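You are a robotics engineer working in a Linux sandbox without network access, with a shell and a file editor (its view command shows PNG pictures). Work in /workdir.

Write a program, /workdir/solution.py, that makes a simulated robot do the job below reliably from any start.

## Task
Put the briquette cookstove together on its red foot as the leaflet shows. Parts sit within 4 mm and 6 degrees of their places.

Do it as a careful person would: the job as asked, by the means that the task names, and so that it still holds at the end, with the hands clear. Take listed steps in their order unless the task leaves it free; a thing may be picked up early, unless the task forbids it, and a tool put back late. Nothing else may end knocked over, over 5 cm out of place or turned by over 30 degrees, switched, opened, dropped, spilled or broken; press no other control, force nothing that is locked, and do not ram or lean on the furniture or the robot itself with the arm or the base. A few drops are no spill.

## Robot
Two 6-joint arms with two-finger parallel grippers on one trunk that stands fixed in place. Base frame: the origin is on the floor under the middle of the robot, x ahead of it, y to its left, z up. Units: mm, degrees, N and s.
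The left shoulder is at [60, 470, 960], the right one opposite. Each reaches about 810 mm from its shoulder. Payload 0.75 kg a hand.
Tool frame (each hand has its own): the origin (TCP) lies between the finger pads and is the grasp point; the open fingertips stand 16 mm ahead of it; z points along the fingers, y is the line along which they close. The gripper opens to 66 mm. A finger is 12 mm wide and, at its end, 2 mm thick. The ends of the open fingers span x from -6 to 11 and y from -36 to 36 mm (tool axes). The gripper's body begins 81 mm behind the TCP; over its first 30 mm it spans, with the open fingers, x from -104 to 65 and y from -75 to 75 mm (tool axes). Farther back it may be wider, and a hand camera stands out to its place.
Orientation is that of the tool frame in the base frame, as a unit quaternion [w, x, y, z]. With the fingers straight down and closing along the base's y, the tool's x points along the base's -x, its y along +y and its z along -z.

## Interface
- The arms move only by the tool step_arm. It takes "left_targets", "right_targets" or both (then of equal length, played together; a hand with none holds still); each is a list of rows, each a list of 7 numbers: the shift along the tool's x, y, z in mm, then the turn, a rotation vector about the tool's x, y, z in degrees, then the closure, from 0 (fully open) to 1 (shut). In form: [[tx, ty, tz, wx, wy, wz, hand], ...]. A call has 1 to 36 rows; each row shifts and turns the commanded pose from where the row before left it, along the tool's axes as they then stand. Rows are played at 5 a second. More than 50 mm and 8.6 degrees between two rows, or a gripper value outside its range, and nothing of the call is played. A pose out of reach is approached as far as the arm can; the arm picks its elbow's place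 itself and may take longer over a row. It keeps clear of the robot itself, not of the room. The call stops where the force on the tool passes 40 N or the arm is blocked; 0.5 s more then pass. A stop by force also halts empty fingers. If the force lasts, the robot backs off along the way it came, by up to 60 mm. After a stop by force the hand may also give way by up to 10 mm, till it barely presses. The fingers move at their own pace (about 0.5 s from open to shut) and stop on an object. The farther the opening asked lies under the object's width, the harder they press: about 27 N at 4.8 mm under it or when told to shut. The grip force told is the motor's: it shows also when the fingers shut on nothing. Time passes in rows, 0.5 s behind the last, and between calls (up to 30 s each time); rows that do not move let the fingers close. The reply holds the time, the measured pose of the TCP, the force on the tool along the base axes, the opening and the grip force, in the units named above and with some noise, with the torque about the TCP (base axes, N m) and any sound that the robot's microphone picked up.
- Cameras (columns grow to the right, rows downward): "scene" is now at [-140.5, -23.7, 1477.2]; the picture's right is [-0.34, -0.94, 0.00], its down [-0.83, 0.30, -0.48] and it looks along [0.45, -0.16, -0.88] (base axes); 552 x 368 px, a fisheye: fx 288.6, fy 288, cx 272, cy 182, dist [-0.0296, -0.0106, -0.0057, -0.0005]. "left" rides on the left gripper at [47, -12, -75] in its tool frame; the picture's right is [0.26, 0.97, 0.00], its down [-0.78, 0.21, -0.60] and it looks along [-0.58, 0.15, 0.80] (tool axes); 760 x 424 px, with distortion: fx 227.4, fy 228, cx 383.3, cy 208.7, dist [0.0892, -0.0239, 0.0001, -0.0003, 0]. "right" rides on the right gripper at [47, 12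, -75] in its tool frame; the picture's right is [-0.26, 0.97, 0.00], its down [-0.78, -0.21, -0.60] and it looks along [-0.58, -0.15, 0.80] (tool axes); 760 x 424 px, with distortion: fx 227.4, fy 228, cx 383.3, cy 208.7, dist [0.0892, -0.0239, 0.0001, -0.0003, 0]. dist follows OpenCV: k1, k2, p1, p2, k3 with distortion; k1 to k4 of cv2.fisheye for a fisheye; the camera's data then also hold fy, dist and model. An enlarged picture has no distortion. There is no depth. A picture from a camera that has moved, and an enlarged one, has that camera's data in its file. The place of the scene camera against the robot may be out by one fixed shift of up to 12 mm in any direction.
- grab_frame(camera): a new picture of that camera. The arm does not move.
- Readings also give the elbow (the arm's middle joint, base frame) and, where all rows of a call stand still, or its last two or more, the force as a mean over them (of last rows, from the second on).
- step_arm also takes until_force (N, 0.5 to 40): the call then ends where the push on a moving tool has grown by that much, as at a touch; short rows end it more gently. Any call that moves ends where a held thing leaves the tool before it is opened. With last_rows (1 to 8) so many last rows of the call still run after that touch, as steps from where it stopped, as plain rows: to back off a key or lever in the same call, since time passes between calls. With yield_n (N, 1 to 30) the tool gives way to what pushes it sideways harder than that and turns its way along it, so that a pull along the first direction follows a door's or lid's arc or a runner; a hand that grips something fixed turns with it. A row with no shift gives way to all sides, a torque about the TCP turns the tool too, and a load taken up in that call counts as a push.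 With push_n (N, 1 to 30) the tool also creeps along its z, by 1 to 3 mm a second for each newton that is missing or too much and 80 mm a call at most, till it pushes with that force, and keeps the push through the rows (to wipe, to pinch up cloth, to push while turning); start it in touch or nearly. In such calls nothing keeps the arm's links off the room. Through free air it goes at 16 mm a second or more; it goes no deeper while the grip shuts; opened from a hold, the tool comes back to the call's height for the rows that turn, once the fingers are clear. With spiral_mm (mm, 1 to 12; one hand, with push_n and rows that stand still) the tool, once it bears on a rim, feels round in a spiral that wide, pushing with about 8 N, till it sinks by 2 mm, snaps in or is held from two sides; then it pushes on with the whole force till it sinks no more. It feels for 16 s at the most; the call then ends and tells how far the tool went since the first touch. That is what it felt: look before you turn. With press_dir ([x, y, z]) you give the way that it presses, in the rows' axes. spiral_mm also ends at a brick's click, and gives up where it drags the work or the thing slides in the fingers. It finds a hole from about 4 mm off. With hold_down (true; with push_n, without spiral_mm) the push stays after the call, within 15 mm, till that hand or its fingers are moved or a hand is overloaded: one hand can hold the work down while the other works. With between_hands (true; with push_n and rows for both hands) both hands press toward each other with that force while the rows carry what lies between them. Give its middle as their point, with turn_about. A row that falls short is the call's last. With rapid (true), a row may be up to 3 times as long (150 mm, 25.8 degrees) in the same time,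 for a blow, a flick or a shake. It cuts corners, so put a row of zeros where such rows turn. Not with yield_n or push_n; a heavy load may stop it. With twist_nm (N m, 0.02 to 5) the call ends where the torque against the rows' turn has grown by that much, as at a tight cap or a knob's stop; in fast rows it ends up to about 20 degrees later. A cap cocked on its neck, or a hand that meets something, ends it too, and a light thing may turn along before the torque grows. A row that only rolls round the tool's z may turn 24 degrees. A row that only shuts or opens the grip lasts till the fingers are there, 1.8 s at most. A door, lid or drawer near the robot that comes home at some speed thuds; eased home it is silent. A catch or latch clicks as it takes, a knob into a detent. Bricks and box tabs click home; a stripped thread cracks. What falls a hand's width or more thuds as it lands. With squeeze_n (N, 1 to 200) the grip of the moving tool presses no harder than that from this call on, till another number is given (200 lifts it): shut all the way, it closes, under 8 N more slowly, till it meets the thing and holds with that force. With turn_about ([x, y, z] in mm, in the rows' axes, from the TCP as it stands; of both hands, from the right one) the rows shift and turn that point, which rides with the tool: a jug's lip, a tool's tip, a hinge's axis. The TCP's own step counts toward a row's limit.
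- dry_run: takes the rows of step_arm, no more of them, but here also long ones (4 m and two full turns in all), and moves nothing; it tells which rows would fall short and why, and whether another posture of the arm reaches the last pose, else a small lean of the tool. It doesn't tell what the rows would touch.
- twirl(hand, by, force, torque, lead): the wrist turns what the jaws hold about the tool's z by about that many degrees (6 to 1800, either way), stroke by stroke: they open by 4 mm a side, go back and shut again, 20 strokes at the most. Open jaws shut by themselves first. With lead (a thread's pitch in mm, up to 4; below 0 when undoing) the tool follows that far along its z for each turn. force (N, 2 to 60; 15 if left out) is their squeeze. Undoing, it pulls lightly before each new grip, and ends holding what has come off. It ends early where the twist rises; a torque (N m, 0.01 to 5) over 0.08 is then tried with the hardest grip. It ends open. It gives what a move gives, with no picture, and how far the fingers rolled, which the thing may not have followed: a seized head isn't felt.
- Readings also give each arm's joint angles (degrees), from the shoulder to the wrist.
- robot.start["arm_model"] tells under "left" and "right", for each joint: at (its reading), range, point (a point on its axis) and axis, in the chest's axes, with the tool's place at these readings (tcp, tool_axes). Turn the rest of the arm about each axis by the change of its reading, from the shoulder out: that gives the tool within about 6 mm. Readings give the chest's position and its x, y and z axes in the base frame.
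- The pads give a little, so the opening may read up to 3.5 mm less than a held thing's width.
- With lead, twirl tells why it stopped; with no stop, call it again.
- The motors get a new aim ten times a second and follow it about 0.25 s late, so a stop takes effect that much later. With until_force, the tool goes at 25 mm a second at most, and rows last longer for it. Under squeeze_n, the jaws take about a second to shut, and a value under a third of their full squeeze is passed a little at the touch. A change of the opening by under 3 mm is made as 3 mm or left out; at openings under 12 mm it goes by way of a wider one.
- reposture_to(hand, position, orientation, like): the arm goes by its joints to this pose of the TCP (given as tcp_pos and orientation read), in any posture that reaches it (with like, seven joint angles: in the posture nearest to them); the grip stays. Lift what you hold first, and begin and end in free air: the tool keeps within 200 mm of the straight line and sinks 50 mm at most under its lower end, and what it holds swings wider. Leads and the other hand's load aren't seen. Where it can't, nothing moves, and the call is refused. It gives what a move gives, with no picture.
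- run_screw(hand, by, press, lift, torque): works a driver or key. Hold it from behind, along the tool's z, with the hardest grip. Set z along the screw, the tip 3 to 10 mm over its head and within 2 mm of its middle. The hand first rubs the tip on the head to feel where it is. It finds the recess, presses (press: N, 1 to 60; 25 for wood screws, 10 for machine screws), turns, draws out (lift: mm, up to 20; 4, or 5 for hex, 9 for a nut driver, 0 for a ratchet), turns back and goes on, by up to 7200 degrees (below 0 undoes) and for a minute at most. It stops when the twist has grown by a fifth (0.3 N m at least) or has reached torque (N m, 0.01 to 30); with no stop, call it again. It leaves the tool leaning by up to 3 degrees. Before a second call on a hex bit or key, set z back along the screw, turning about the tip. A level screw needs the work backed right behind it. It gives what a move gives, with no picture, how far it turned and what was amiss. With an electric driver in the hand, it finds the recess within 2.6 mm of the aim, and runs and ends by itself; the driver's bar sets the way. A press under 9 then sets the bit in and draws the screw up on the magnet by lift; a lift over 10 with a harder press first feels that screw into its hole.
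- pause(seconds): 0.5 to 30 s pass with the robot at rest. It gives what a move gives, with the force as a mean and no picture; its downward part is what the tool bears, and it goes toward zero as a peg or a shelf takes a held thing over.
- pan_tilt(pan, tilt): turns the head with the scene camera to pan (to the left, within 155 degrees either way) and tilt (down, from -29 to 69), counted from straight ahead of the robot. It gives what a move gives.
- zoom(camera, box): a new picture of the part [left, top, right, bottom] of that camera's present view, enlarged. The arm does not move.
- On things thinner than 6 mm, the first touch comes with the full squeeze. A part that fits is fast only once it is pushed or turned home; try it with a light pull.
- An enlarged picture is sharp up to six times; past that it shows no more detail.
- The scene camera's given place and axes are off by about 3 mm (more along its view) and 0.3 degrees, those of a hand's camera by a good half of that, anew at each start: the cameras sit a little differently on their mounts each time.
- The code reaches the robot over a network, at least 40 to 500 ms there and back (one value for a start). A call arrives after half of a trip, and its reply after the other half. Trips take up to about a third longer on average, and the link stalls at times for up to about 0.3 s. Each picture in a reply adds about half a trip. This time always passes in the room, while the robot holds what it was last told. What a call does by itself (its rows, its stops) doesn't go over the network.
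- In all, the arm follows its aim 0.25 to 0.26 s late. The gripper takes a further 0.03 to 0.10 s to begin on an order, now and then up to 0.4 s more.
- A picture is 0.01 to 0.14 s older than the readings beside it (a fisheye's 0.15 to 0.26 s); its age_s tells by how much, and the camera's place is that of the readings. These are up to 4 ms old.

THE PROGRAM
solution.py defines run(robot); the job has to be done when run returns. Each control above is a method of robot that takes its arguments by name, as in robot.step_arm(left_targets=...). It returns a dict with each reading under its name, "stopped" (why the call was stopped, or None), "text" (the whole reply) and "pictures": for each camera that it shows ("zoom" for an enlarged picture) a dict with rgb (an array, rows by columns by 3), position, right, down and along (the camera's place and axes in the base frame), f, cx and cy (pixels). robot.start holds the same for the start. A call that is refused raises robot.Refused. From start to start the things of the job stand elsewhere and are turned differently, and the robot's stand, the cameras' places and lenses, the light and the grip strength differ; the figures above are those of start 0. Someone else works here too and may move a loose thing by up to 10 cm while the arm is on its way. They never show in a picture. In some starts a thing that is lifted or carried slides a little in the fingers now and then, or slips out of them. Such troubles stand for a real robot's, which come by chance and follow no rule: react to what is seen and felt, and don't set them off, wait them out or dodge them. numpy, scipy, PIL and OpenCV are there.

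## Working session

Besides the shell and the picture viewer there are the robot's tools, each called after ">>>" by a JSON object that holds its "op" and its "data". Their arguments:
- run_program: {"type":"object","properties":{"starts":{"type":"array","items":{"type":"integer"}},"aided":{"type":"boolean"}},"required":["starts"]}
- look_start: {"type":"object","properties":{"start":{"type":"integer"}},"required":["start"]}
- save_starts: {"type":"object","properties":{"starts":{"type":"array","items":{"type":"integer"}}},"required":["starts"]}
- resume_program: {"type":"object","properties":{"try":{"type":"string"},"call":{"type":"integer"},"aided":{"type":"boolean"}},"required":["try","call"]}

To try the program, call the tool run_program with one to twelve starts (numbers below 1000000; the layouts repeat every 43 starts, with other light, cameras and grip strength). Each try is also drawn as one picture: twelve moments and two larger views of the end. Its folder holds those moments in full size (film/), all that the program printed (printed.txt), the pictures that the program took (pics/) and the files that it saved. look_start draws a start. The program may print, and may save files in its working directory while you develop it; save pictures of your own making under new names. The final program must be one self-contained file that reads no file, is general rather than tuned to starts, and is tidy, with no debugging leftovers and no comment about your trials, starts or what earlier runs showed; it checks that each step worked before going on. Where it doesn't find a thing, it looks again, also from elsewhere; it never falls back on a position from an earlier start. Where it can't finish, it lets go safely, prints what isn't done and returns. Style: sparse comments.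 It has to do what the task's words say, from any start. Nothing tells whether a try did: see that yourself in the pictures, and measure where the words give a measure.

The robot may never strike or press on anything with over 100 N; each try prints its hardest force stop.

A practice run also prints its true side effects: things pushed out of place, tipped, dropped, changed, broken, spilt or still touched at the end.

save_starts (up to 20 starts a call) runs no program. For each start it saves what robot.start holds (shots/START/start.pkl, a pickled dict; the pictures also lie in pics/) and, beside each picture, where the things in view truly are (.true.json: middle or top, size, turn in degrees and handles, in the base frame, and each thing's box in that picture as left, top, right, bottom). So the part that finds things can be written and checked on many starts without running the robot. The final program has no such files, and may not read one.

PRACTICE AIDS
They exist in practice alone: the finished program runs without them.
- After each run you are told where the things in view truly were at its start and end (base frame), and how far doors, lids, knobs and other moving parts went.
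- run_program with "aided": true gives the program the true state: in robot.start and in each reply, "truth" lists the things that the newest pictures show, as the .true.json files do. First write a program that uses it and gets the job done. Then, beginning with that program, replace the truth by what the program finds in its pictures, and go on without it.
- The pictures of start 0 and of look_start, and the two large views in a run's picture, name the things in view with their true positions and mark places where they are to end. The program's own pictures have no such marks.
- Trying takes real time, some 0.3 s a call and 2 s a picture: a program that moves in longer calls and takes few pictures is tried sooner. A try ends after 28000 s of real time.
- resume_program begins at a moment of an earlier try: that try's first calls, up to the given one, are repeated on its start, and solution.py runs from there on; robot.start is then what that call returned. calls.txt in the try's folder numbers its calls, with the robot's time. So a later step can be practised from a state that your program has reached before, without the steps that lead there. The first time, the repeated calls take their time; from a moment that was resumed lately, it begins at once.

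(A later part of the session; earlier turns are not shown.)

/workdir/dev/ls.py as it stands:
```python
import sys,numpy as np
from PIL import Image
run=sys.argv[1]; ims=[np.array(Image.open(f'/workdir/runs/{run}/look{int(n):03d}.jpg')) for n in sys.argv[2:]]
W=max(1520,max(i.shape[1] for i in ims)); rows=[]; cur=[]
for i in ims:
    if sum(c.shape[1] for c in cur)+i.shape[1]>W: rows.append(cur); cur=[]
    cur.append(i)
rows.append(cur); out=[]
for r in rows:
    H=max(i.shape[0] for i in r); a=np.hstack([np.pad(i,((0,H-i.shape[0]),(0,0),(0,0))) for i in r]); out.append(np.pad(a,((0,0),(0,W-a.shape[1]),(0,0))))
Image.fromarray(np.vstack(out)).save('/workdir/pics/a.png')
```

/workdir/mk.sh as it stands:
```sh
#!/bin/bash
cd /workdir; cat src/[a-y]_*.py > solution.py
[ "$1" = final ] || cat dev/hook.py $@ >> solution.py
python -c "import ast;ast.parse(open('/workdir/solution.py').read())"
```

```bash
cd /workdir && cut -c1-200 runs/018_start7/log.txt | head -50; wc -l solution.py
```

```text
  2  865    look001 rest [0.9] |r 0.99/68 d0.1,0.1 all 0.93
 14  895    look002 rest+ring [1.2, 3.4] |r 0.99/68 d0.1,0.3|l 0.96/110 d1.1,0.5|r 1.00/89 d0.7,0.3|l 0.99/85 d0.7,0.2 all 0.99
 14  895 align [ 2.3  3.6 30.1]
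 18  899    look003 rest+ring [1.1, 1.7] |r 1.00/68 d0.1,0.1|l 0.99/110 d0.3,0.1|r 1.00/86 d0.4,0.1|l 0.97/73 d0.1,0.0 all 0.99
 18  899 align [ 1.4  1.9 23.4]
 23  903    look004 rest+ring [1.1, 1.7] |r 1.00/68 d0.1,0.1|l 0.98/111 d0.5,0.1|r 0.99/73 d0.3,0.0|l 1.00/45 d0.2,0.0 all 0.99
 23  903 align [ 1.3  0.8 14.6]
 26  908    down [ 0.2 -0.1 13.4] [1.6 2.7 3.5]
 27  909    down [-0.4  0.8 11.8] [ 2.7  5.9 14.1]
 28  910    down [-0.2  0.8 11.6] [ 4.5  8.2 18.2]
 30  914    wiggled
 30  914    down [-0.8 -2.4  0.4] [-4.  -3.5  0.7]
 32  914    look005 rest+ring [4.9, 5.2] |r 0.98/49 d0.6,0.6|l 0.97/65 d0.8,1.0|r 0.98/61 d1.0,0.5|l 1.00/51 d1.0,0.4 all 0.97
 32  914 align [ 0.4 -1.   0.5]
 37  919    look006 rest [3.3, 2.9] |r 0.96/112 d1.1,0.8|l 0.98/145 d0.7,0.6 all 0.94
 37  919    look007 rest [5.0, 4.8] |r 1.00/109 d1.7,2.9|l 0.96/145 d1.2,2.8 all 0.94
 37  919 released rest [-0.2 -0.2  0.2 -0.2 -0.   0.2] 0.95
 43  934    look008 ring [6.0, 6.3] |l 0.99/115 d0.3,0.4|r 0.99/107 d0.7,0.3 all 0.94
 43  934    look009 ring [7.9, 8.0] |l 0.99/115 d0.9,0.2|r 0.98/107 d1.3,0.1 all 0.94
 43  934    look010 ring [6.0, 6.3] |l 0.99/115 d0.3,0.4|r 0.99/107 d0.7,0.4 all 0.94
 43  934    look011 ring [7.9, 8.0] |l 0.99/115 d0.5,0.2|r 0.98/107 d0.6,0.2 all 0.94
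 43  934 released ring [ 0.3 -0.6  0.  -0.3 -0.1  1.1] 0.97
 45  934    look012 rest [2.9, 2.9] |l 0.73/140 d0.2,0.3|r 0.98/145 d0.4,0.3 all 0.95
 45  934    look013 rest [4.8, 4.8] |l 0.74/140 d0.1,0.2|r 0.98/145 d0.3,0.2 all 0.95
 45  934 released rest [-0.1 -0.2  0.1 -0.3 -0.   0. ] 0.9
 47  934    look014 rest [2.8, 2.9] |l 0.98/145 d0.1,0.4|r 0.99/144 d0.2,0.4 all 0.94
 47  934    look015 rest [4.7, 4.7] |l 0.98/145 d0.1,0.4|r 1.00/144 d0.2,0.4 all 0.94
 47  934 released rest [ 0.1  0.   0.1 -0.2  0.  -0. ] 0.96
 49  934    look016 rest [2.8, 2.8] |l 0.99/145 d0.4,0.4|r 0.93/146 d0.4,0.5 all 0.94
 49  934    look017 rest [4.7, 4.7] |l 0.99/145 d0.2,0.4|r 0.93/146 d0.1,0.4 all 0.94
 49  934 released rest [ 0.3 -0.1  0.  -0.4 -0.1 -0.6] 0.95
 51  951 left [-1.1  0.3  0.   2.2 -1.2 -1.1 13.9  0.6  1.8] [-1.1  1.5  3.5 -0.1  0.2  0.1] [-0.9 -0.2 -0.3  0.9  0.2 -0.9]
 51  951 right [-0.5  0.1  0.5  0.2  1.  -0.3 14.7 -2.1  3.6] [-0.1  0.8 -1.4  0.   0.1  0. ] [ 0.4  0.5 -0.4 -0.7 -0.2  0.5]
 51  951 foot [392.4 -30.  740.    0.   -0.   16.7]
 51  951 grate [393.  -30.3 807.    0.1  -0.2 136.8]
 51  951 ring [394.2 -30.9 904.2   0.1  -0.2  17.1]
 51  951 block [325.9 192.4 740.    0.   -0.   20.9]
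 51  951 pillar [348.1  11.9 754.7   0.5   0.2  16.7]
 51  951 pillar [450.6 -12.  754.9   0.2  -1.   76.7]
 51  951 pillar [378.6 -88.7 754.8   0.1   0.   76.6]
 51  951 rest [365.   -3.7 917.2  -0.1  -0.  -43. ]
 51  951 rest [432.8 -19.2 917.4  -0.3  -0.3  16.4]
 51  951 liner [394.3 -30.8 811.2   0.1  -0.1 -54.1]
 51  951 jacket [393.7 -29.9 811.8   0.3  -0.2  62. ]
 51  951 cup [392.9 -29.3 754.2  -0.1   0.2  47.2]
 51  951 holder [ 348.  -364.5  740.     0.     0.   -11.4]
 51  951 rest [385.4 -70.1 917.2  -0.2  -0.4  77.1]
 51  951 real 131.3 cpu 9.32
1802 solution.py
```

```bash
cd /workdir && ./mk.sh && cp -r src bak/src_019
```

```text
(no output)
```

>>> {"op": "run_program", "data": {"starts": [1,2,3,4,8,9,10,12,13,17,18,19]}}

```text
start 1: the program ran to its end; ended at 850 s after 550 calls; force stops 0; side effects: none; picture: runs/019_start1/film.png
truly, at the start (base frame, mm): stove foot middle [428.0, -20.0, 756.0], turned -97.0 degrees; ash cup middle [632.0, -67.0, 751.0], turned -164.0 degrees; pillar middle [362.0, 294.0, 778.0], turned -81.0 degrees; pillar middle [370.0, 246.0, 778.0], turned -81.0 degrees; pillar middle [378.0, 199.0, 778.0], turned -81.0 degrees; grate middle [513.0, 180.0, 749.0], turned -133.0 degrees; clay liner middle [538.0, 374.0, 776.0], turned 83.0 degrees; stove jacket middle [563.0, -244.0, 790.0], turned 17.0 degrees; top ring middle [585.0, -451.0, 755.0], turned -82.0 degrees; pot rest middle [356.0, -245.0, 770.0], turned -107.0 degrees; pot rest middle [342.0, -290.0, 770.0], turned -107.0 degrees; pot rest middle [328.0, -336.0, 770.0], turned -107.0 degrees; pillar block middle [370.0, 246.0, 753.0], turned -81.0 degrees; slotted holder middle [342.0, -290.0, 751.0], turned -107.0 degrees
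truly, at the end (base frame, mm): stove foot middle [428.0, -20.0, 756.0], turned -97.0 degrees; ash cup middle [429.0, -20.0, 765.0], turned -96.0 degrees; grate middle [438.0, -21.0, 815.0], turned -97.0 degrees; stove jacket middle [429.0, -20.0, 861.0], turned -1.0 degrees; top ring middle [428.0, -19.0, 918.0], turned 23.0 degrees; pot rest middle [468.0, -24.0, 936.0], turned -97.0 degrees; pot rest middle [404.0, -51.0, 936.0], turned -37.0 degrees; pot rest middle [413.0, 18.0, 936.0], turned -157.0 degrees; slotted holder middle [343.0, -290.0, 751.0], turned -107.0 degrees; pillar block middle [372.0, 245.0, 753.0], turned -80.0 degrees

start 2: the program ran to its end; ended at 764 s after 603 calls; force stops 0; side effects: none; picture: runs/019_start2/film.png
truly, at the start (base frame, mm): stove foot middle [534.0, -18.0, 756.0], turned 93.0 degrees; ash cup middle [385.0, -19.0, 751.0], turned 2.0 degrees; pillar middle [372.0, 343.0, 778.0], turned -66.0 degrees; pillar middle [392.0, 299.0, 778.0], turned -66.0 degrees; pillar middle [412.0, 256.0, 778.0], turned -66.0 degrees; grate middle [559.0, 210.0, 749.0], turned -125.0 degrees; clay liner middle [411.0, 478.0, 776.0], turned -59.0 degrees; stove jacket middle [547.0, -185.0, 790.0], turned -100.0 degrees; top ring middle [658.0, -403.0, 755.0], turned 170.0 degrees; pot rest middle [382.0, -222.0, 770.0], turned -76.0 degrees; pot rest middle [393.0, -268.0, 770.0], turned -76.0 degrees; pot rest middle [405.0, -315.0, 770.0], turned -76.0 degrees; pillar block middle [392.0, 299.0, 753.0], turned -66.0 degrees; slotted holder middle [393.0, -268.0, 751.0], turned -76.0 degrees
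truly, at the end (base frame, mm): stove foot middle [415.0, -26.0, 756.0], turned 97.0 degrees; ash cup middle [416.0, -25.0, 765.0], turned -5.0 degrees; pillar middle [452.0, -73.0, 786.0], turned -157.0 degrees; grate middle [405.0, -27.0, 815.0], turned 97.0 degrees; stove jacket middle [415.0, -25.0, 861.0], turned -47.0 degrees; top ring middle [414.0, -24.0, 918.0], turned -142.0 degrees; pot rest middle [429.0, 13.0, 936.0], turned -22.0 degrees; pot rest middle [439.0, -55.0, 936.0], turned -142.0 degrees; pot rest middle [375.0, -30.0, 936.0], turned -82.0 degrees; pillar block middle [392.0, 299.0, 753.0], turned -66.0 degrees; slotted holder middle [393.0, -267.0, 751.0], turned -76.0 degrees

start 3: the program ran to its end; ended at 378 s after 305 calls; force stops 1, the hardest at 40 N; side effects: none; picture: runs/019_start3/film.png
truly, at the start (base frame, mm): stove foot middle [545.0, 59.0, 756.0], turned -102.0 degrees; ash cup middle [289.0, 39.0, 751.0], turned 130.0 degrees; pillar middle [364.0, 476.0, 778.0], turned -86.0 degrees; pillar middle [367.0, 428.0, 778.0], turned -86.0 degrees; pillar middle [370.0, 380.0, 778.0], turned -86.0 degrees; grate middle [503.0, 291.0, 749.0], turned 74.0 degrees; clay liner middle [506.0, 435.0, 776.0], turned -57.0 degrees; stove jacket middle [472.0, -160.0, 790.0], turned 71.0 degrees; top ring middle [493.0, -437.0, 755.0], turned 171.0 degrees; pot rest middle [353.0, -127.0, 770.0], turned -88.0 degrees; pot rest middle [354.0, -175.0, 770.0], turned -88.0 degrees; pot rest middle [356.0, -222.0, 770.0], turned -88.0 degrees; pillar block middle [367.0, 428.0, 753.0], turned -86.0 degrees; slotted holder middle [354.0, -175.0, 751.0], turned -88.0 degrees
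truly, at the end (base frame, mm): stove foot middle [409.0, -13.0, 756.0], turned -114.0 degrees; ash cup middle [410.0, -12.0, 765.0], turned 121.0 degrees; pillar middle [386.0, 133.0, 746.0], turned 64.0 degrees; grate middle [503.0, 291.0, 749.0], turned 74.0 degrees; clay liner middle [506.0, 435.0, 776.0], turned -57.0 degrees; stove jacket middle [472.0, -160.0, 790.0], turned 71.0 degrees; top ring middle [493.0, -437.0, 755.0], turned 171.0 degrees; pot rest middle [353.0, -127.0, 770.0], turned -88.0 degrees; pot rest middle [354.0, -175.0, 770.0], turned -88.0 degrees; pot rest middle [356.0, -222.0, 770.0], turned -88.0 degrees; pillar block middle [364.0, 431.0, 753.0], turned -87.0 degrees
EXC KeyError: 'pillar'

start 4: the program ran to its end; ended at 787 s after 639 calls; force stops 0; side effects: none; picture: runs/019_start4/film.png
truly, at the start (base frame, mm): stove foot middle [464.0, -180.0, 756.0], turned 173.0 degrees; ash cup middle [627.0, -168.0, 751.0], turned -47.0 degrees; pillar middle [386.0, 282.0, 778.0], turned -66.0 degrees; pillar middle [424.0, 194.0, 778.0], turned -66.0 degrees; grate middle [612.0, 95.0, 749.0], turned -140.0 degrees; clay liner middle [437.0, -3.0, 776.0], turned 40.0 degrees; stove jacket middle [664.0, -298.0, 790.0], turned -157.0 degrees; top ring middle [540.0, -465.0, 755.0], turned -101.0 degrees; pot rest middle [403.0, -364.0, 770.0], turned -92.0 degrees; pot rest middle [401.0, -412.0, 770.0], turned -92.0 degrees; pot rest middle [399.0, -460.0, 770.0], turned -92.0 degrees; pillar block middle [405.0, 238.0, 753.0], turned -66.0 degrees; slotted holder middle [401.0, -412.0, 751.0], turned -92.0 degrees
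truly, at the end (base frame, mm): stove foot middle [402.0, -39.0, 756.0], turned 144.0 degrees; ash cup middle [401.0, -39.0, 765.0], turned -23.0 degrees; pillar middle [461.0, -45.0, 786.0], turned -154.0 degrees; grate middle [396.0, -47.0, 815.0], turned 144.0 degrees; clay liner middle [403.0, -39.0, 847.0], turned -6.0 degrees; stove jacket middle [402.0, -39.0, 861.0], turned -73.0 degrees; top ring middle [401.0, -39.0, 918.0], turned -97.0 degrees; pot rest middle [440.0, -43.0, 936.0], turned -97.0 degrees; pot rest middle [385.0, -2.0, 936.0], turned -157.0 degrees; pot rest middle [377.0, -70.0, 936.0], turned -37.0 degrees; slotted holder middle [397.0, -412.0, 751.0], turned -91.0 degrees

start 8: the program ran to its end; ended at 416 s after 270 calls; force stops 0; side effects: none; picture: runs/019_start8/film.png
truly, at the start (base frame, mm): stove foot middle [414.0, -121.0, 756.0], turned -5.0 degrees; ash cup middle [562.0, 10.0, 751.0], turned -134.0 degrees; pillar middle [365.0, 216.0, 778.0], turned -118.0 degrees; pillar middle [343.0, 173.0, 778.0], turned -118.0 degrees; pillar middle [321.0, 131.0, 778.0], turned -118.0 degrees; grate middle [499.0, 180.0, 749.0], turned -5.0 degrees; clay liner middle [525.0, 380.0, 776.0], turned 46.0 degrees; stove jacket middle [587.0, -176.0, 790.0], turned -39.0 degrees; top ring middle [506.0, -390.0, 755.0], turned 29.0 degrees; pot rest middle [368.0, -275.0, 770.0], turned -105.0 degrees; pot rest middle [355.0, -321.0, 770.0], turned -105.0 degrees; pot rest middle [343.0, -368.0, 770.0], turned -105.0 degrees; pillar block middle [343.0, 173.0, 753.0], turned -118.0 degrees; slotted holder middle [355.0, -321.0, 751.0], turned -105.0 degrees
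truly, at the end (base frame, mm): stove foot middle [376.0, -52.0, 756.0], turned 16.0 degrees; ash cup middle [376.0, -52.0, 765.0], turned -177.0 degrees; pillar middle [334.0, -95.0, 786.0], turned -73.0 degrees; grate middle [499.0, 180.0, 749.0], turned -5.0 degrees; clay liner middle [525.0, 380.0, 776.0], turned 46.0 degrees; stove jacket middle [587.0, -176.0, 790.0], turned -39.0 degrees; top ring middle [506.0, -390.0, 755.0], turned 29.0 degrees; pot rest middle [368.0, -275.0, 770.0], turned -105.0 degrees; pot rest middle [355.0, -321.0, 770.0], turned -105.0 degrees; pot rest middle [343.0, -368.0, 770.0], turned -105.0 degrees; slotted holder middle [355.0, -321.0, 751.0], turned -105.0 degrees
EXC KeyError: 'pillar'

start 9: the program ran to its end; ended at 815 s after 630 calls; force stops 0; side effects: none; picture: runs/019_start9/film.png
truly, at the start (base frame, mm): stove foot middle [572.0, -97.0, 756.0], turned 169.0 degrees; ash cup middle [322.0, -265.0, 751.0], turned 15.0 degrees; pillar middle [319.0, 166.0, 778.0], turned -67.0 degrees; pillar middle [338.0, 122.0, 778.0], turned -67.0 degrees; pillar middle [357.0, 78.0, 778.0], turned -67.0 degrees; grate middle [524.0, 174.0, 749.0], turned 169.0 degrees; clay liner middle [516.0, 365.0, 776.0], turned 112.0 degrees; stove jacket middle [408.0, -147.0, 790.0], turned 6.0 degrees; top ring middle [438.0, -568.0, 755.0], turned -124.0 degrees; pot rest middle [447.0, -294.0, 770.0], turned -67.0 degrees; pot rest middle [466.0, -338.0, 770.0], turned -67.0 degrees; pot rest middle [485.0, -382.0, 770.0], turned -67.0 degrees; pillar block middle [338.0, 122.0, 753.0], turned -67.0 degrees; slotted holder middle [466.0, -338.0, 751.0], turned -67.0 degrees; leaflet middle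 [811.0, -68.0, 873.0], turned -84.0 degrees
truly, at the end (base frame, mm): stove foot middle [410.0, -26.0, 756.0], turned -171.0 degrees; ash cup middle [410.0, -25.0, 765.0], turned 24.0 degrees; pillar middle [418.0, -86.0, 786.0], turned -81.0 degrees; grate middle [401.0, -22.0, 815.0], turned 69.0 degrees; stove jacket middle [410.0, -26.0, 861.0], turned -48.0 degrees; top ring middle [410.0, -25.0, 918.0], turned -173.0 degrees; pot rest middle [414.0, -65.0, 936.0], turned 7.0 degrees; pot rest middle [373.0, -10.0, 936.0], turned 67.0 degrees; pot rest middle [441.0, -1.0, 936.0], turned -53.0 degrees; slotted holder middle [466.0, -337.0, 751.0], turned -66.0 degrees

start 10: the program ran to its end; ended at 852 s after 584 calls; force stops 0; side effects: none; picture: runs/019_start10/film.png
truly, at the start (base frame, mm): stove foot middle [439.0, -50.0, 756.0], turned -8.0 degrees; ash cup middle [631.0, -72.0, 751.0], turned -24.0 degrees; pillar middle [370.0, 319.0, 778.0], turned -82.0 degrees; pillar middle [377.0, 272.0, 778.0], turned -82.0 degrees; pillar middle [383.0, 224.0, 778.0], turned -82.0 degrees; grate middle [561.0, 174.0, 749.0], turned 45.0 degrees; clay liner middle [627.0, 339.0, 776.0], turned 84.0 degrees; stove jacket middle [527.0, -228.0, 790.0], turned 111.0 degrees; top ring middle [531.0, -411.0, 755.0], turned 94.0 degrees; pot rest middle [400.0, -226.0, 770.0], turned -97.0 degrees; pot rest middle [393.0, -274.0, 770.0], turned -97.0 degrees; pot rest middle [387.0, -321.0, 770.0], turned -97.0 degrees; pillar block middle [377.0, 272.0, 753.0], turned -82.0 degrees; slotted holder middle [393.0, -274.0, 751.0], turned -97.0 degrees
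truly, at the end (base frame, mm): stove foot middle [410.0, -28.0, 756.0], turned 19.0 degrees; ash cup middle [411.0, -27.0, 765.0], turned 123.0 degrees; pillar middle [371.0, -73.0, 786.0], turned -41.0 degrees; pillar middle [469.0, -39.0, 786.0], turned -41.0 degrees; grate middle [407.0, -18.0, 815.0], turned 19.0 degrees; clay liner middle [412.0, -28.0, 847.0], turned 45.0 degrees; stove jacket middle [411.0, -27.0, 861.0], turned -155.0 degrees; top ring middle [411.0, -26.0, 918.0], turned 139.0 degrees; pot rest middle [398.0, 12.0, 936.0], turned 19.0 degrees; pot rest middle [450.0, -33.0, 936.0], turned -101.0 degrees; pot rest middle [385.0, -56.0, 936.0], turned -41.0 degrees; pillar block middle [376.0, 271.0, 753.0], turned -81.0 degrees; slotted holder middle [395.0, -273.0, 751.0], turned -98.0 degrees

start 12: the program ran to its end; ended at 901 s after 740 calls; force stops 0; side effects: none; picture: runs/019_start12/film.png
truly, at the start (base frame, mm): stove foot middle [568.0, -68.0, 756.0], turned 109.0 degrees; ash cup middle [386.0, -53.0, 751.0], turned 169.0 degrees; pillar middle [409.0, 308.0, 778.0], turned -92.0 degrees; pillar middle [407.0, 260.0, 778.0], turned -92.0 degrees; pillar middle [405.0, 212.0, 778.0], turned -92.0 degrees; grate middle [542.0, 165.0, 749.0], turned -100.0 degrees; clay liner middle [395.0, 61.0, 776.0], turned 111.0 degrees; stove jacket middle [636.0, -277.0, 790.0], turned 142.0 degrees; top ring middle [587.0, -482.0, 755.0], turned 112.0 degrees; pot rest middle [417.0, -274.0, 770.0], turned -72.0 degrees; pot rest middle [432.0, -319.0, 770.0], turned -72.0 degrees; pot rest middle [447.0, -365.0, 770.0], turned -72.0 degrees; slotted holder middle [432.0, -319.0, 751.0], turned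 -72.0 degrees; pillar block middle [407.0, 260.0, 753.0], turned -92.0 degrees
truly, at the end (base frame, mm): stove foot middle [422.0, -14.0, 756.0], turned 77.0 degrees; ash cup middle [421.0, -14.0, 765.0], turned 169.0 degrees; grate middle [429.0, -7.0, 815.0], turned -43.0 degrees; clay liner middle [423.0, -16.0, 847.0], turned 136.0 degrees; stove jacket middle [422.0, -15.0, 861.0], turned 174.0 degrees; top ring middle [422.0, -16.0, 918.0], turned -43.0 degrees; pot rest middle [383.0, -7.0, 936.0], turned -103.0 degrees; pot rest middle [450.0, 13.0, 936.0], turned -43.0 degrees; pot rest middle [434.0, -55.0, 936.0], turned 17.0 degrees; slotted holder middle [431.0, -320.0, 751.0], turned -72.0 degrees

start 13: the program ran to its end; ended at 343 s after 316 calls; force stops 1, the hardest at 46 N; side effects: none; picture: runs/019_start13/film.png
truly, at the start (base frame, mm): stove foot middle [533.0, -20.0, 756.0], turned 84.0 degrees; ash cup middle [343.0, -61.0, 751.0], turned 16.0 degrees; pillar middle [352.0, 372.0, 778.0], turned -97.0 degrees; pillar middle [347.0, 324.0, 778.0], turned -97.0 degrees; pillar middle [341.0, 277.0, 778.0], turned -97.0 degrees; grate middle [530.0, 151.0, 749.0], turned -92.0 degrees; clay liner middle [494.0, 333.0, 776.0], turned -8.0 degrees; stove jacket middle [630.0, -215.0, 790.0], turned -179.0 degrees; top ring middle [678.0, -411.0, 755.0], turned 170.0 degrees; pot rest middle [314.0, -271.0, 770.0], turned -81.0 degrees; pot rest middle [321.0, -319.0, 770.0], turned -81.0 degrees; pot rest middle [329.0, -366.0, 770.0], turned -81.0 degrees; pillar block middle [347.0, 324.0, 753.0], turned -97.0 degrees; slotted holder middle [321.0, -319.0, 751.0], turned -81.0 degrees
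truly, at the end (base frame, mm): stove foot middle [415.0, -25.0, 756.0], turned 67.0 degrees; ash cup middle [416.0, -24.0, 765.0], turned 21.0 degrees; pillar middle [422.0, -85.0, 786.0], turned -51.0 degrees; pillar middle [463.0, 11.0, 786.0], turned -39.0 degrees; grate middle [530.0, 151.0, 749.0], turned -92.0 degrees; clay liner middle [494.0, 333.0, 776.0], turned -8.0 degrees; stove jacket middle [630.0, -215.0, 790.0], turned -179.0 degrees; top ring middle [678.0, -411.0, 755.0], turned 170.0 degrees; pot rest middle [314.0, -271.0, 770.0], turned -81.0 degrees; pot rest middle [321.0, -319.0, 770.0], turned -81.0 degrees; pot rest middle [329.0, -366.0, 770.0], turned -81.0 degrees; pillar block middle [354.0, 324.0, 753.0], turned -96.0 degrees; slotted holder middle [321.0, -319.0, 751.0], turned -81.0 degrees
EXC KeyError: 'pillar'

start 17: the program ran to its end; ended at 1341 s after 921 calls; force stops 3, the hardest at 40 N; side effects: none; picture: runs/019_start17/film.png
truly, at the start (base frame, mm): stove foot middle [523.0, -60.0, 756.0], turned 146.0 degrees; ash cup middle [382.0, 165.0, 751.0], turned -44.0 degrees; pillar middle [372.0, 351.0, 778.0], turned -76.0 degrees; pillar middle [383.0, 305.0, 778.0], turned -76.0 degrees; pillar middle [394.0, 258.0, 778.0], turned -76.0 degrees; grate middle [645.0, 169.0, 749.0], turned -93.0 degrees; clay liner middle [502.0, 191.0, 776.0], turned -5.0 degrees; stove jacket middle [449.0, -502.0, 790.0], turned 121.0 degrees; top ring middle [671.0, -457.0, 755.0], turned -170.0 degrees; pot rest middle [391.0, -247.0, 770.0], turned -107.0 degrees; pot rest middle [377.0, -293.0, 770.0], turned -107.0 degrees; pot rest middle [363.0, -339.0, 770.0], turned -107.0 degrees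; slotted holder middle [377.0, -293.0, 751.0], turned -107.0 degrees; pillar block middle [383.0, 305.0, 753.0], turned -76.0 degrees
truly, at the end (base frame, mm): stove foot middle [410.0, -15.0, 756.0], turned 87.0 degrees; ash cup middle [410.0, -16.0, 765.0], turned -102.0 degrees; pillar middle [350.0, -12.0, 786.0], turned -118.0 degrees; pillar middle [442.0, 35.0, 786.0], turned -35.0 degrees; pillar middle [437.0, -69.0, 786.0], turned -32.0 degrees; grate middle [415.0, -7.0, 815.0], turned -33.0 degrees; clay liner middle [410.0, -16.0, 847.0], turned 5.0 degrees; stove jacket middle [410.0, -15.0, 861.0], turned 119.0 degrees; top ring middle [411.0, -15.0, 918.0], turned -151.0 degrees; pot rest middle [432.0, 20.0, 936.0], turned -31.0 degrees; pot rest middle [378.0, -293.0, 770.0], turned -107.0 degrees; pot rest middle [363.0, -339.0, 770.0], turned -107.0 degrees; slotted holder middle [377.0, -293.0, 751.0], turned -107.0 degrees; pillar block middle [383.0, 304.0, 753.0], turned -77.0 degrees
EXC KeyError: 'rest'

start 18: the program ran to its end; ended at 885 s after 681 calls; force stops 0; side effects: none; picture: runs/019_start18/film.png
truly, at the start (base frame, mm): stove foot middle [645.0, -75.0, 756.0], turned 81.0 degrees; ash cup middle [463.0, -130.0, 751.0], turned 150.0 degrees; pillar middle [426.0, 235.0, 778.0], turned -88.0 degrees; pillar middle [428.0, 187.0, 778.0], turned -88.0 degrees; pillar middle [430.0, 139.0, 778.0], turned -88.0 degrees; grate middle [656.0, 171.0, 749.0], turned -106.0 degrees; clay liner middle [570.0, 359.0, 776.0], turned 79.0 degrees; stove jacket middle [470.0, 15.0, 790.0], turned 113.0 degrees; top ring middle [649.0, -362.0, 755.0], turned 94.0 degrees; pot rest middle [504.0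, -419.0, 770.0], turned -103.0 degrees; pot rest middle [493.0, -466.0, 770.0], turned -103.0 degrees; pillar block middle [428.0, 187.0, 753.0], turned -88.0 degrees; slotted holder middle [504.0, -419.0, 751.0], turned -103.0 degrees
truly, at the end (base frame, mm): stove foot middle [446.0, -26.0, 756.0], turned 81.0 degrees; pillar middle [386.0, -17.0, 786.0], turned -99.0 degrees; pillar middle [483.0, 21.0, 786.0], turned -53.0 degrees; pillar middle [468.0, -82.0, 786.0], turned -157.0 degrees; grate middle [449.0, -35.0, 815.0], turned -159.0 degrees; clay liner middle [447.0, -27.0, 847.0], turned 70.0 degrees; stove jacket middle [446.0, -26.0, 861.0], turned -33.0 degrees; top ring middle [445.0, -26.0, 918.0], turned 83.0 degrees; pot rest middle [469.0, 6.0, 936.0], turned -38.0 degrees; pot rest middle [461.0, -63.0, 936.0], turned -157.0 degrees; pot rest middle [405.0, -21.0, 936.0], turned -97.0 degrees; slotted holder middle [503.0, -419.0, 751.0], turned -101.0 degrees

start 19: the program ran to its end; ended at 921 s after 592 calls; force stops 0; side effects: none; picture: runs/019_start19/film.png
truly, at the start (base frame, mm): stove foot middle [500.0, 6.0, 756.0], turned -78.0 degrees; ash cup middle [352.0, -43.0, 751.0], turned -104.0 degrees; pillar middle [327.0, 344.0, 778.0], turned -85.0 degrees; pillar middle [331.0, 296.0, 778.0], turned -85.0 degrees; pillar middle [335.0, 248.0, 778.0], turned -85.0 degrees; grate middle [529.0, 202.0, 749.0], turned 69.0 degrees; clay liner middle [658.0, 369.0, 776.0], turned -89.0 degrees; stove jacket middle [511.0, -188.0, 790.0], turned -119.0 degrees; top ring middle [525.0, -345.0, 755.0], turned -156.0 degrees; pot rest middle [379.0, -270.0, 770.0], turned -106.0 degrees; pot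 rest middle [366.0, -317.0, 770.0], turned -106.0 degrees; pot rest middle [353.0, -363.0, 770.0], turned -106.0 degrees; pillar block middle [331.0, 296.0, 753.0], turned -85.0 degrees; slotted holder middle [366.0, -317.0, 751.0], turned -106.0 degrees
truly, at the end (base frame, mm): stove foot middle [405.0, -18.0, 756.0], turned -48.0 degrees; ash cup middle [406.0, -18.0, 765.0], turned -167.0 degrees; grate middle [396.0, -15.0, 815.0], turned 72.0 degrees; stove jacket middle [406.0, -18.0, 861.0], turned -77.0 degrees; top ring middle [407.0, -18.0, 918.0], turned -168.0 degrees; pot rest middle [437.0, 9.0, 936.0], turned -48.0 degrees; pot rest middle [369.0, -6.0, 936.0], turned -108.0 degrees; pot rest middle [416.0, -57.0, 936.0], turned 12.0 degrees; pillar block middle [329.0, 297.0, 753.0], turned -86.0 degrees; slotted holder middle [369.0, -314.0, 751.0], turned -106.0 degrees
```

```bash
cd /workdir && for s in 3 8 13 17; do echo "== $s"; grep -n -m3 -B14 "TROUBLE" runs/019_start$s/log.txt | cut -c1-190 | tail -24; done
```

```text
== 3
124-252  304 released pillar [-0.2 -0.3 -0.  -0.4  0.2  0.4] 0.96
125-255  304 plan left pillar 0.02 width 12 low 30 tilt 0.0
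126-257  312    look057 pillar [6.0] |l 0.89/63 d1.0,0.3 all 0.96
127-260  315    look058 pillar [2.0] |l 0.94/63 d0.4,0.1 all 0.97
128-265  322 at grip [-0.4 -0.2 -1.1]
129-268  326    look059 pillar [6.1] |l 0.88/34 d2.2,1.4 all 0.91
130-268  326 held [-1.1 -0.6  0.3 -0.1  1.4 -0. ] 6.7
131-272  338    look060 pillar+foot [3.3, 4.9] |l 0.88/34 d1.0,0.2|r 0.88/52 d2.2,0.4|l 0.86/72 d2.7,0.4|r 0.95/58 d0.7,0.3 all 0.96
132-272  338 align [ 1.1  4.3 39.1]
133-280  346    look061 pillar+foot [2.2, 2.8] |l 0.82/33 d0.6,0.6|r 0.85/52 d1.0,0.7|l 0.90/88 d0.5,0.2|r 0.95/55 d0.2,0.0 all 0.95
134-280  346 align [ 2.7 -1.8 37.6]
135-291  357    look062 pillar+foot [2.1, 2.6] |l 0.88/32 d0.7,0.6|r 0.91/54 d1.0,0.7|l 0.93/85 d0.5,0.2|r 0.91/56 d0.2,0.0 all 0.96
136-291  357 align [ 2.5 -2.  36.1]
137-295  362 STOPPED stopped in row 1 (left hand): the force on the tool passed its limit at 40 N (the readings are from after the stop); the commanded pose is now the measured one
138:295  362 TROUBLE the left arm was stopped in row 1 (left hand): the force on the tool passed its limit at 40 N (the readings are from after the stop); the commanded pose is now the measu
== 8
117-248  380    down [ 0.4  0.2 15.4] [ 6.  -5.8 13.3]
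118-250  384    wiggled
119-250  384    down [-0.6  1.9 10.7] [ 2.9 -3.4 11.5]
120-251  386    down [-0.4  1.6 10.7] [-2.9  6.3 13.2]
121-252  387    down [ 1.5 -1.6  8.1] [ 3.3 -2.5 14. ]
122-253  388    down [ 1.6 -1.9  7.9] [-4.3 10.9 12.5]
123-254  390    down [ 0.4 -0.1  5.6] [-7.3 13.  12.5]
124-255  391    down [ 1.2 -0.7  3.4] [ 2.9 -0.8 14.8]
125-256  392    down [ 1.  -0.9  1.2] [ 3.5 -2.2 13.2]
126-257  393    down [ 0.7  1.7 -2.7] [-0.8  5.  14.2]
127-259  393    look049 pillar+foot [5.8, 6.1] |l 0.50/4 d3.9,4.4|r 1.00/10 d3.5,4.4|l 0.97/39 d0.3,0.1|r 0.94/51 d0.3,0.1 all 0.95
128-259  393 align [ 1.4  4.7 -2.8]
129-264  400    look050 pillar [3.6, 3.1] |l 0.46/74 d1.5,2.1|r 0.31/77 d0.9,2.2 all 0.88
130-264  400    look051 pillar [5.3, 5.0] |l 0.39/61 d0.5,4.0|r 0.68/71 d0.5,4.1 all 0.91
131:264  400 TROUBLE the pillar is not seen on its seat
== 13
11- 34   43    down [-0.9  0.1  4.9] [0.2 0.  2.9]
12- 35   44    down [-0.2  0.7  1.4] [1.8 1.1 2.4]
13- 36   45    down [ 0.7  0.9 -0.1] [0.9 1.3 8.1]
14- 40   49    look006 cup [7.3] |r 0.92/300 d1.7,0.4 all 0.92
15- 43   49 tow -1.08 right [-30.1  52.1   0. ] tilt 18.0
16- 45   53    look007 foot [7.5] |r 0.02/229 d2.1,0.2 all 0.33
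17- 45   53    look008 foot [11.2] |r 0.02/232 d2.1,0.1 all 0.33
18: 45   53 TROUBLE the foot is not seen where it should be
--
123-263  282    look053 pillar [3.6, 3.2] |l 1.00/77 d0.3,0.3|r 0.93/75 d0.4,0.3 all 0.94
124-263  282    look054 pillar [5.3, 5.1] |l 0.99/77 d2.1,1.4|r 0.96/75 d1.8,1.2 all 0.94
125-263  282 released pillar [ 0.1 -0.1  0.1  0.1 -0.2 -0. ] 0.96
126-266  282 plan left pillar 0.2 width 12 low 30 tilt 0.0
127-268  288    look055 pillar [6.3] |l 0.90/59 d3.9,0.2 all 0.97
128-271  290    look056 pillar [2.1] |l 0.98/62 d0.3,0.1 all 0.99
129-277  298 at grip [ 1.2 -0.6 -0. ]
130-280  301    look057 pillar [6.2] |l 0.88/43 d2.7,2.7 all 0.91
131-280  301 held [ 2.2 -0.4  0.3  0.   2.7 -0.1] 6.7
132-284  310    look058 pillar+foot [3.3, 4.2] |l 0.89/47 d1.6,0.5|r 0.00/0 d1.7,0.6|l 0.97/102 d1.4,0.2|r 0.98/57 d0.4,0.0 all 0.86
133-287  310 align [ 0.8  4.7 40. ]
134-295  318    look059 pillar+foot [3.1, 3.6] |l 0.88/49 d1.4,1.1|r 0.00/0 d1.5,1.1|l 0.96/116 d0.5,0.2|r 0.98/63 d0.2,0.0 all 0.87
135-298  318 align [ 3.  -0.5 40. ]
136-306  327 STOPPED stopped in row 2 (left hand): the force on the tool passed its limit at 46 N (the readings are from after the stop); the commanded pose is now the measured one
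137:306  327 TROUBLE the left arm was stopped in row 2 (left hand): the force on the tool passed its limit at 46 N (the readings are from after the stop); the commanded pose is now the measu
== 17
109-208  269 align [-0.2 -0.6  7.2]
110-209  272    down [ 0.4 -0.5  4.4] [ 0.  -0.6  2.4]
111-210  273    down [ 0.7 -1.1  4. ] [ 3.4 -3.9  9.3]
112-212  277    wiggled
113-212  277    down [ 1.5 -1.8  4. ] [ 3.8 -4.7 12.2]
114-214  277    look049 cup+foot [5.4, 5.6] |l 0.95/259 d0.0,0.0|r 0.95/222 d0.1,0.0|l 0.96/120 d0.2,0.0|r 0.95/103 d0.2,0.0 all 0.95
115-214  277 align [ 0.7 -2.3  4.3]
116:216  281 TROUBLE the cup does not go into its place
--
151-276  372    down [ 2.7 -1.3  2.6] [ 4.8 -3.8 11.5]
152-278  372    look060 cup+foot [5.7, 5.9] |l 0.97/258 d0.0,0.5|r 0.95/223 d0.2,0.5|l 0.98/121 d0.1,0.0|r 0.89/107 d0.2,0.0 all 0.95
153-278  372 align [ 1.8 -1.9  2.9]
154-283  377    look061 cup+foot [3.2, 3.7] |l 0.96/261 d0.0,2.8|r 0.88/234 d0.2,2.8|l 0.96/121 d0.3,0.1|r 0.95/159 d0.1,0.0 all 0.94
155-283  377 align [-0.7 -0.8 16.5]
156-288  382    look062 cup+foot [2.9, 3.4] |l 0.96/257 d0.1,0.2|r 0.93/236 d0.3,0.2|l 0.96/124 d0.3,0.1|r 0.97/120 d0.1,0.0 all 0.95
157-288  382 align [-0.4 -0.6  7.7]
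158-289  384    down [0.1 0.9 3.6] [ 2.  -1.8  2. ]
159-290  386    down [1.1 0.1 2.9] [-0.3 -0.8  4. ]
160-291  387    down [ 2.4 -1.2  2.9] [-6.9 13.2  6.4]
161-293  391    wiggled
162-293  391    down [ 2.4 -1.3  2.8] [ 5.9 -4.3 12.7]
163-295  391    look063 cup+foot [5.6, 5.8] |l 0.97/260 d0.1,3.0|r 0.93/229 d0.1,3.0|l 0.96/130 d0.2,0.0|r 0.91/103 d0.2,0.0 all 0.95
164-295  391 align [ 2.  -2.   2.8]
165:297  395 TROUBLE the cup does not go into its place
```

```bash
cd /workdir && grep  "TROUBLE\|STOPPED\|TEXT" runs/019_start*/log.txt | cut -c10-200
```

```text
start1/log.txt: 22   32 TROUBLE the cup is not seen where it should be
start10/log.txt: 91  119 TROUBLE the cup does not sit right
start13/log.txt: 45   53 TROUBLE the foot is not seen where it should be
start13/log.txt:306  327 STOPPED stopped in row 2 (left hand): the force on the tool passed its limit at 46 N (the readings are from after the stop); the commanded pose is now the measured on
start13/log.txt:306  327 TROUBLE the left arm was stopped in row 2 (left hand): the force on the tool passed its limit at 46 N (the readings are from after the stop); the commanded pose is no
start17/log.txt: 22   30 TROUBLE the foot is not seen where it should be
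start17/log.txt:216  281 TROUBLE the cup does not go into its place
start17/log.txt:297  395 TROUBLE the cup does not go into its place
start17/log.txt:383  516 TROUBLE the cup does not go into its place
start17/log.txt:465  628 TROUBLE the cup does not go into its place
start17/log.txt:673  939 STOPPED stopped in row 7 (left hand): the force on the tool passed its limit at 40 N (the readings are from after the stop); the commanded pose is now the measured on
start17/log.txt:673  939 TROUBLE the left arm was stopped in row 7 (left hand): the force on the tool passed its limit at 40 N (the readings are from after the stop); the commanded pose is no
start17/log.txt:677  946 STOPPED stopped in row 4 (left hand): the force on the tool passed its limit at 40 N (the readings are from after the stop); the commanded pose is now the measured on
start17/log.txt:677  946 TROUBLE the left arm was stopped in row 4 (left hand): the force on the tool passed its limit at 40 N (the readings are from after the stop); the commanded pose is no
start17/log.txt:680  950 STOPPED stopped in row 4 (left hand): the force on the tool passed its limit at 40 N (the readings are from after the stop); the commanded pose is now the measured on
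start17/log.txt:680  950 TROUBLE the left arm was stopped in row 4 (left hand): the force on the tool passed its limit at 40 N (the readings are from after the stop); the commanded pose is no
start17/log.txt:911 1324 STOPPED stopped in row 5 (right hand): the held thing left the tool; the commanded pose is now the measured one
start17/log.txt:911 1324 TROUBLE the right arm was stopped in row 5 (right hand): the held thing left the tool; the commanded pose is now the measured one
start19/log.txt:313  471 TROUBLE the liner is not seen where it should be
start3/log.txt:295  362 STOPPED stopped in row 1 (left hand): the force on the tool passed its limit at 40 N (the readings are from after the stop); the commanded pose is now the measured one
start3/log.txt:295  362 TROUBLE the left arm was stopped in row 1 (left hand): the force on the tool passed its limit at 40 N (the readings are from after the stop); the commanded pose is now
start8/log.txt:264  400 TROUBLE the pillar is not seen on its seat
start9/log.txt:155  163 TROUBLE the ring has been moved
```

```bash
cd /workdir && python dev/ls.py 019_start3 60 61 62 && cp pics/a.png pics/b.png && python dev/ls.py 019_start13 58 59 && ls runs/019_start3/film | head -20
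```

```text
00_0s.png
01_17s.png
02_39s.png
03_57s.png
04_82s.png
05_108s.png
06_137s.png
07_176s.png
08_226s.png
09_271s.png
10_338s.png
11_378s.png
```

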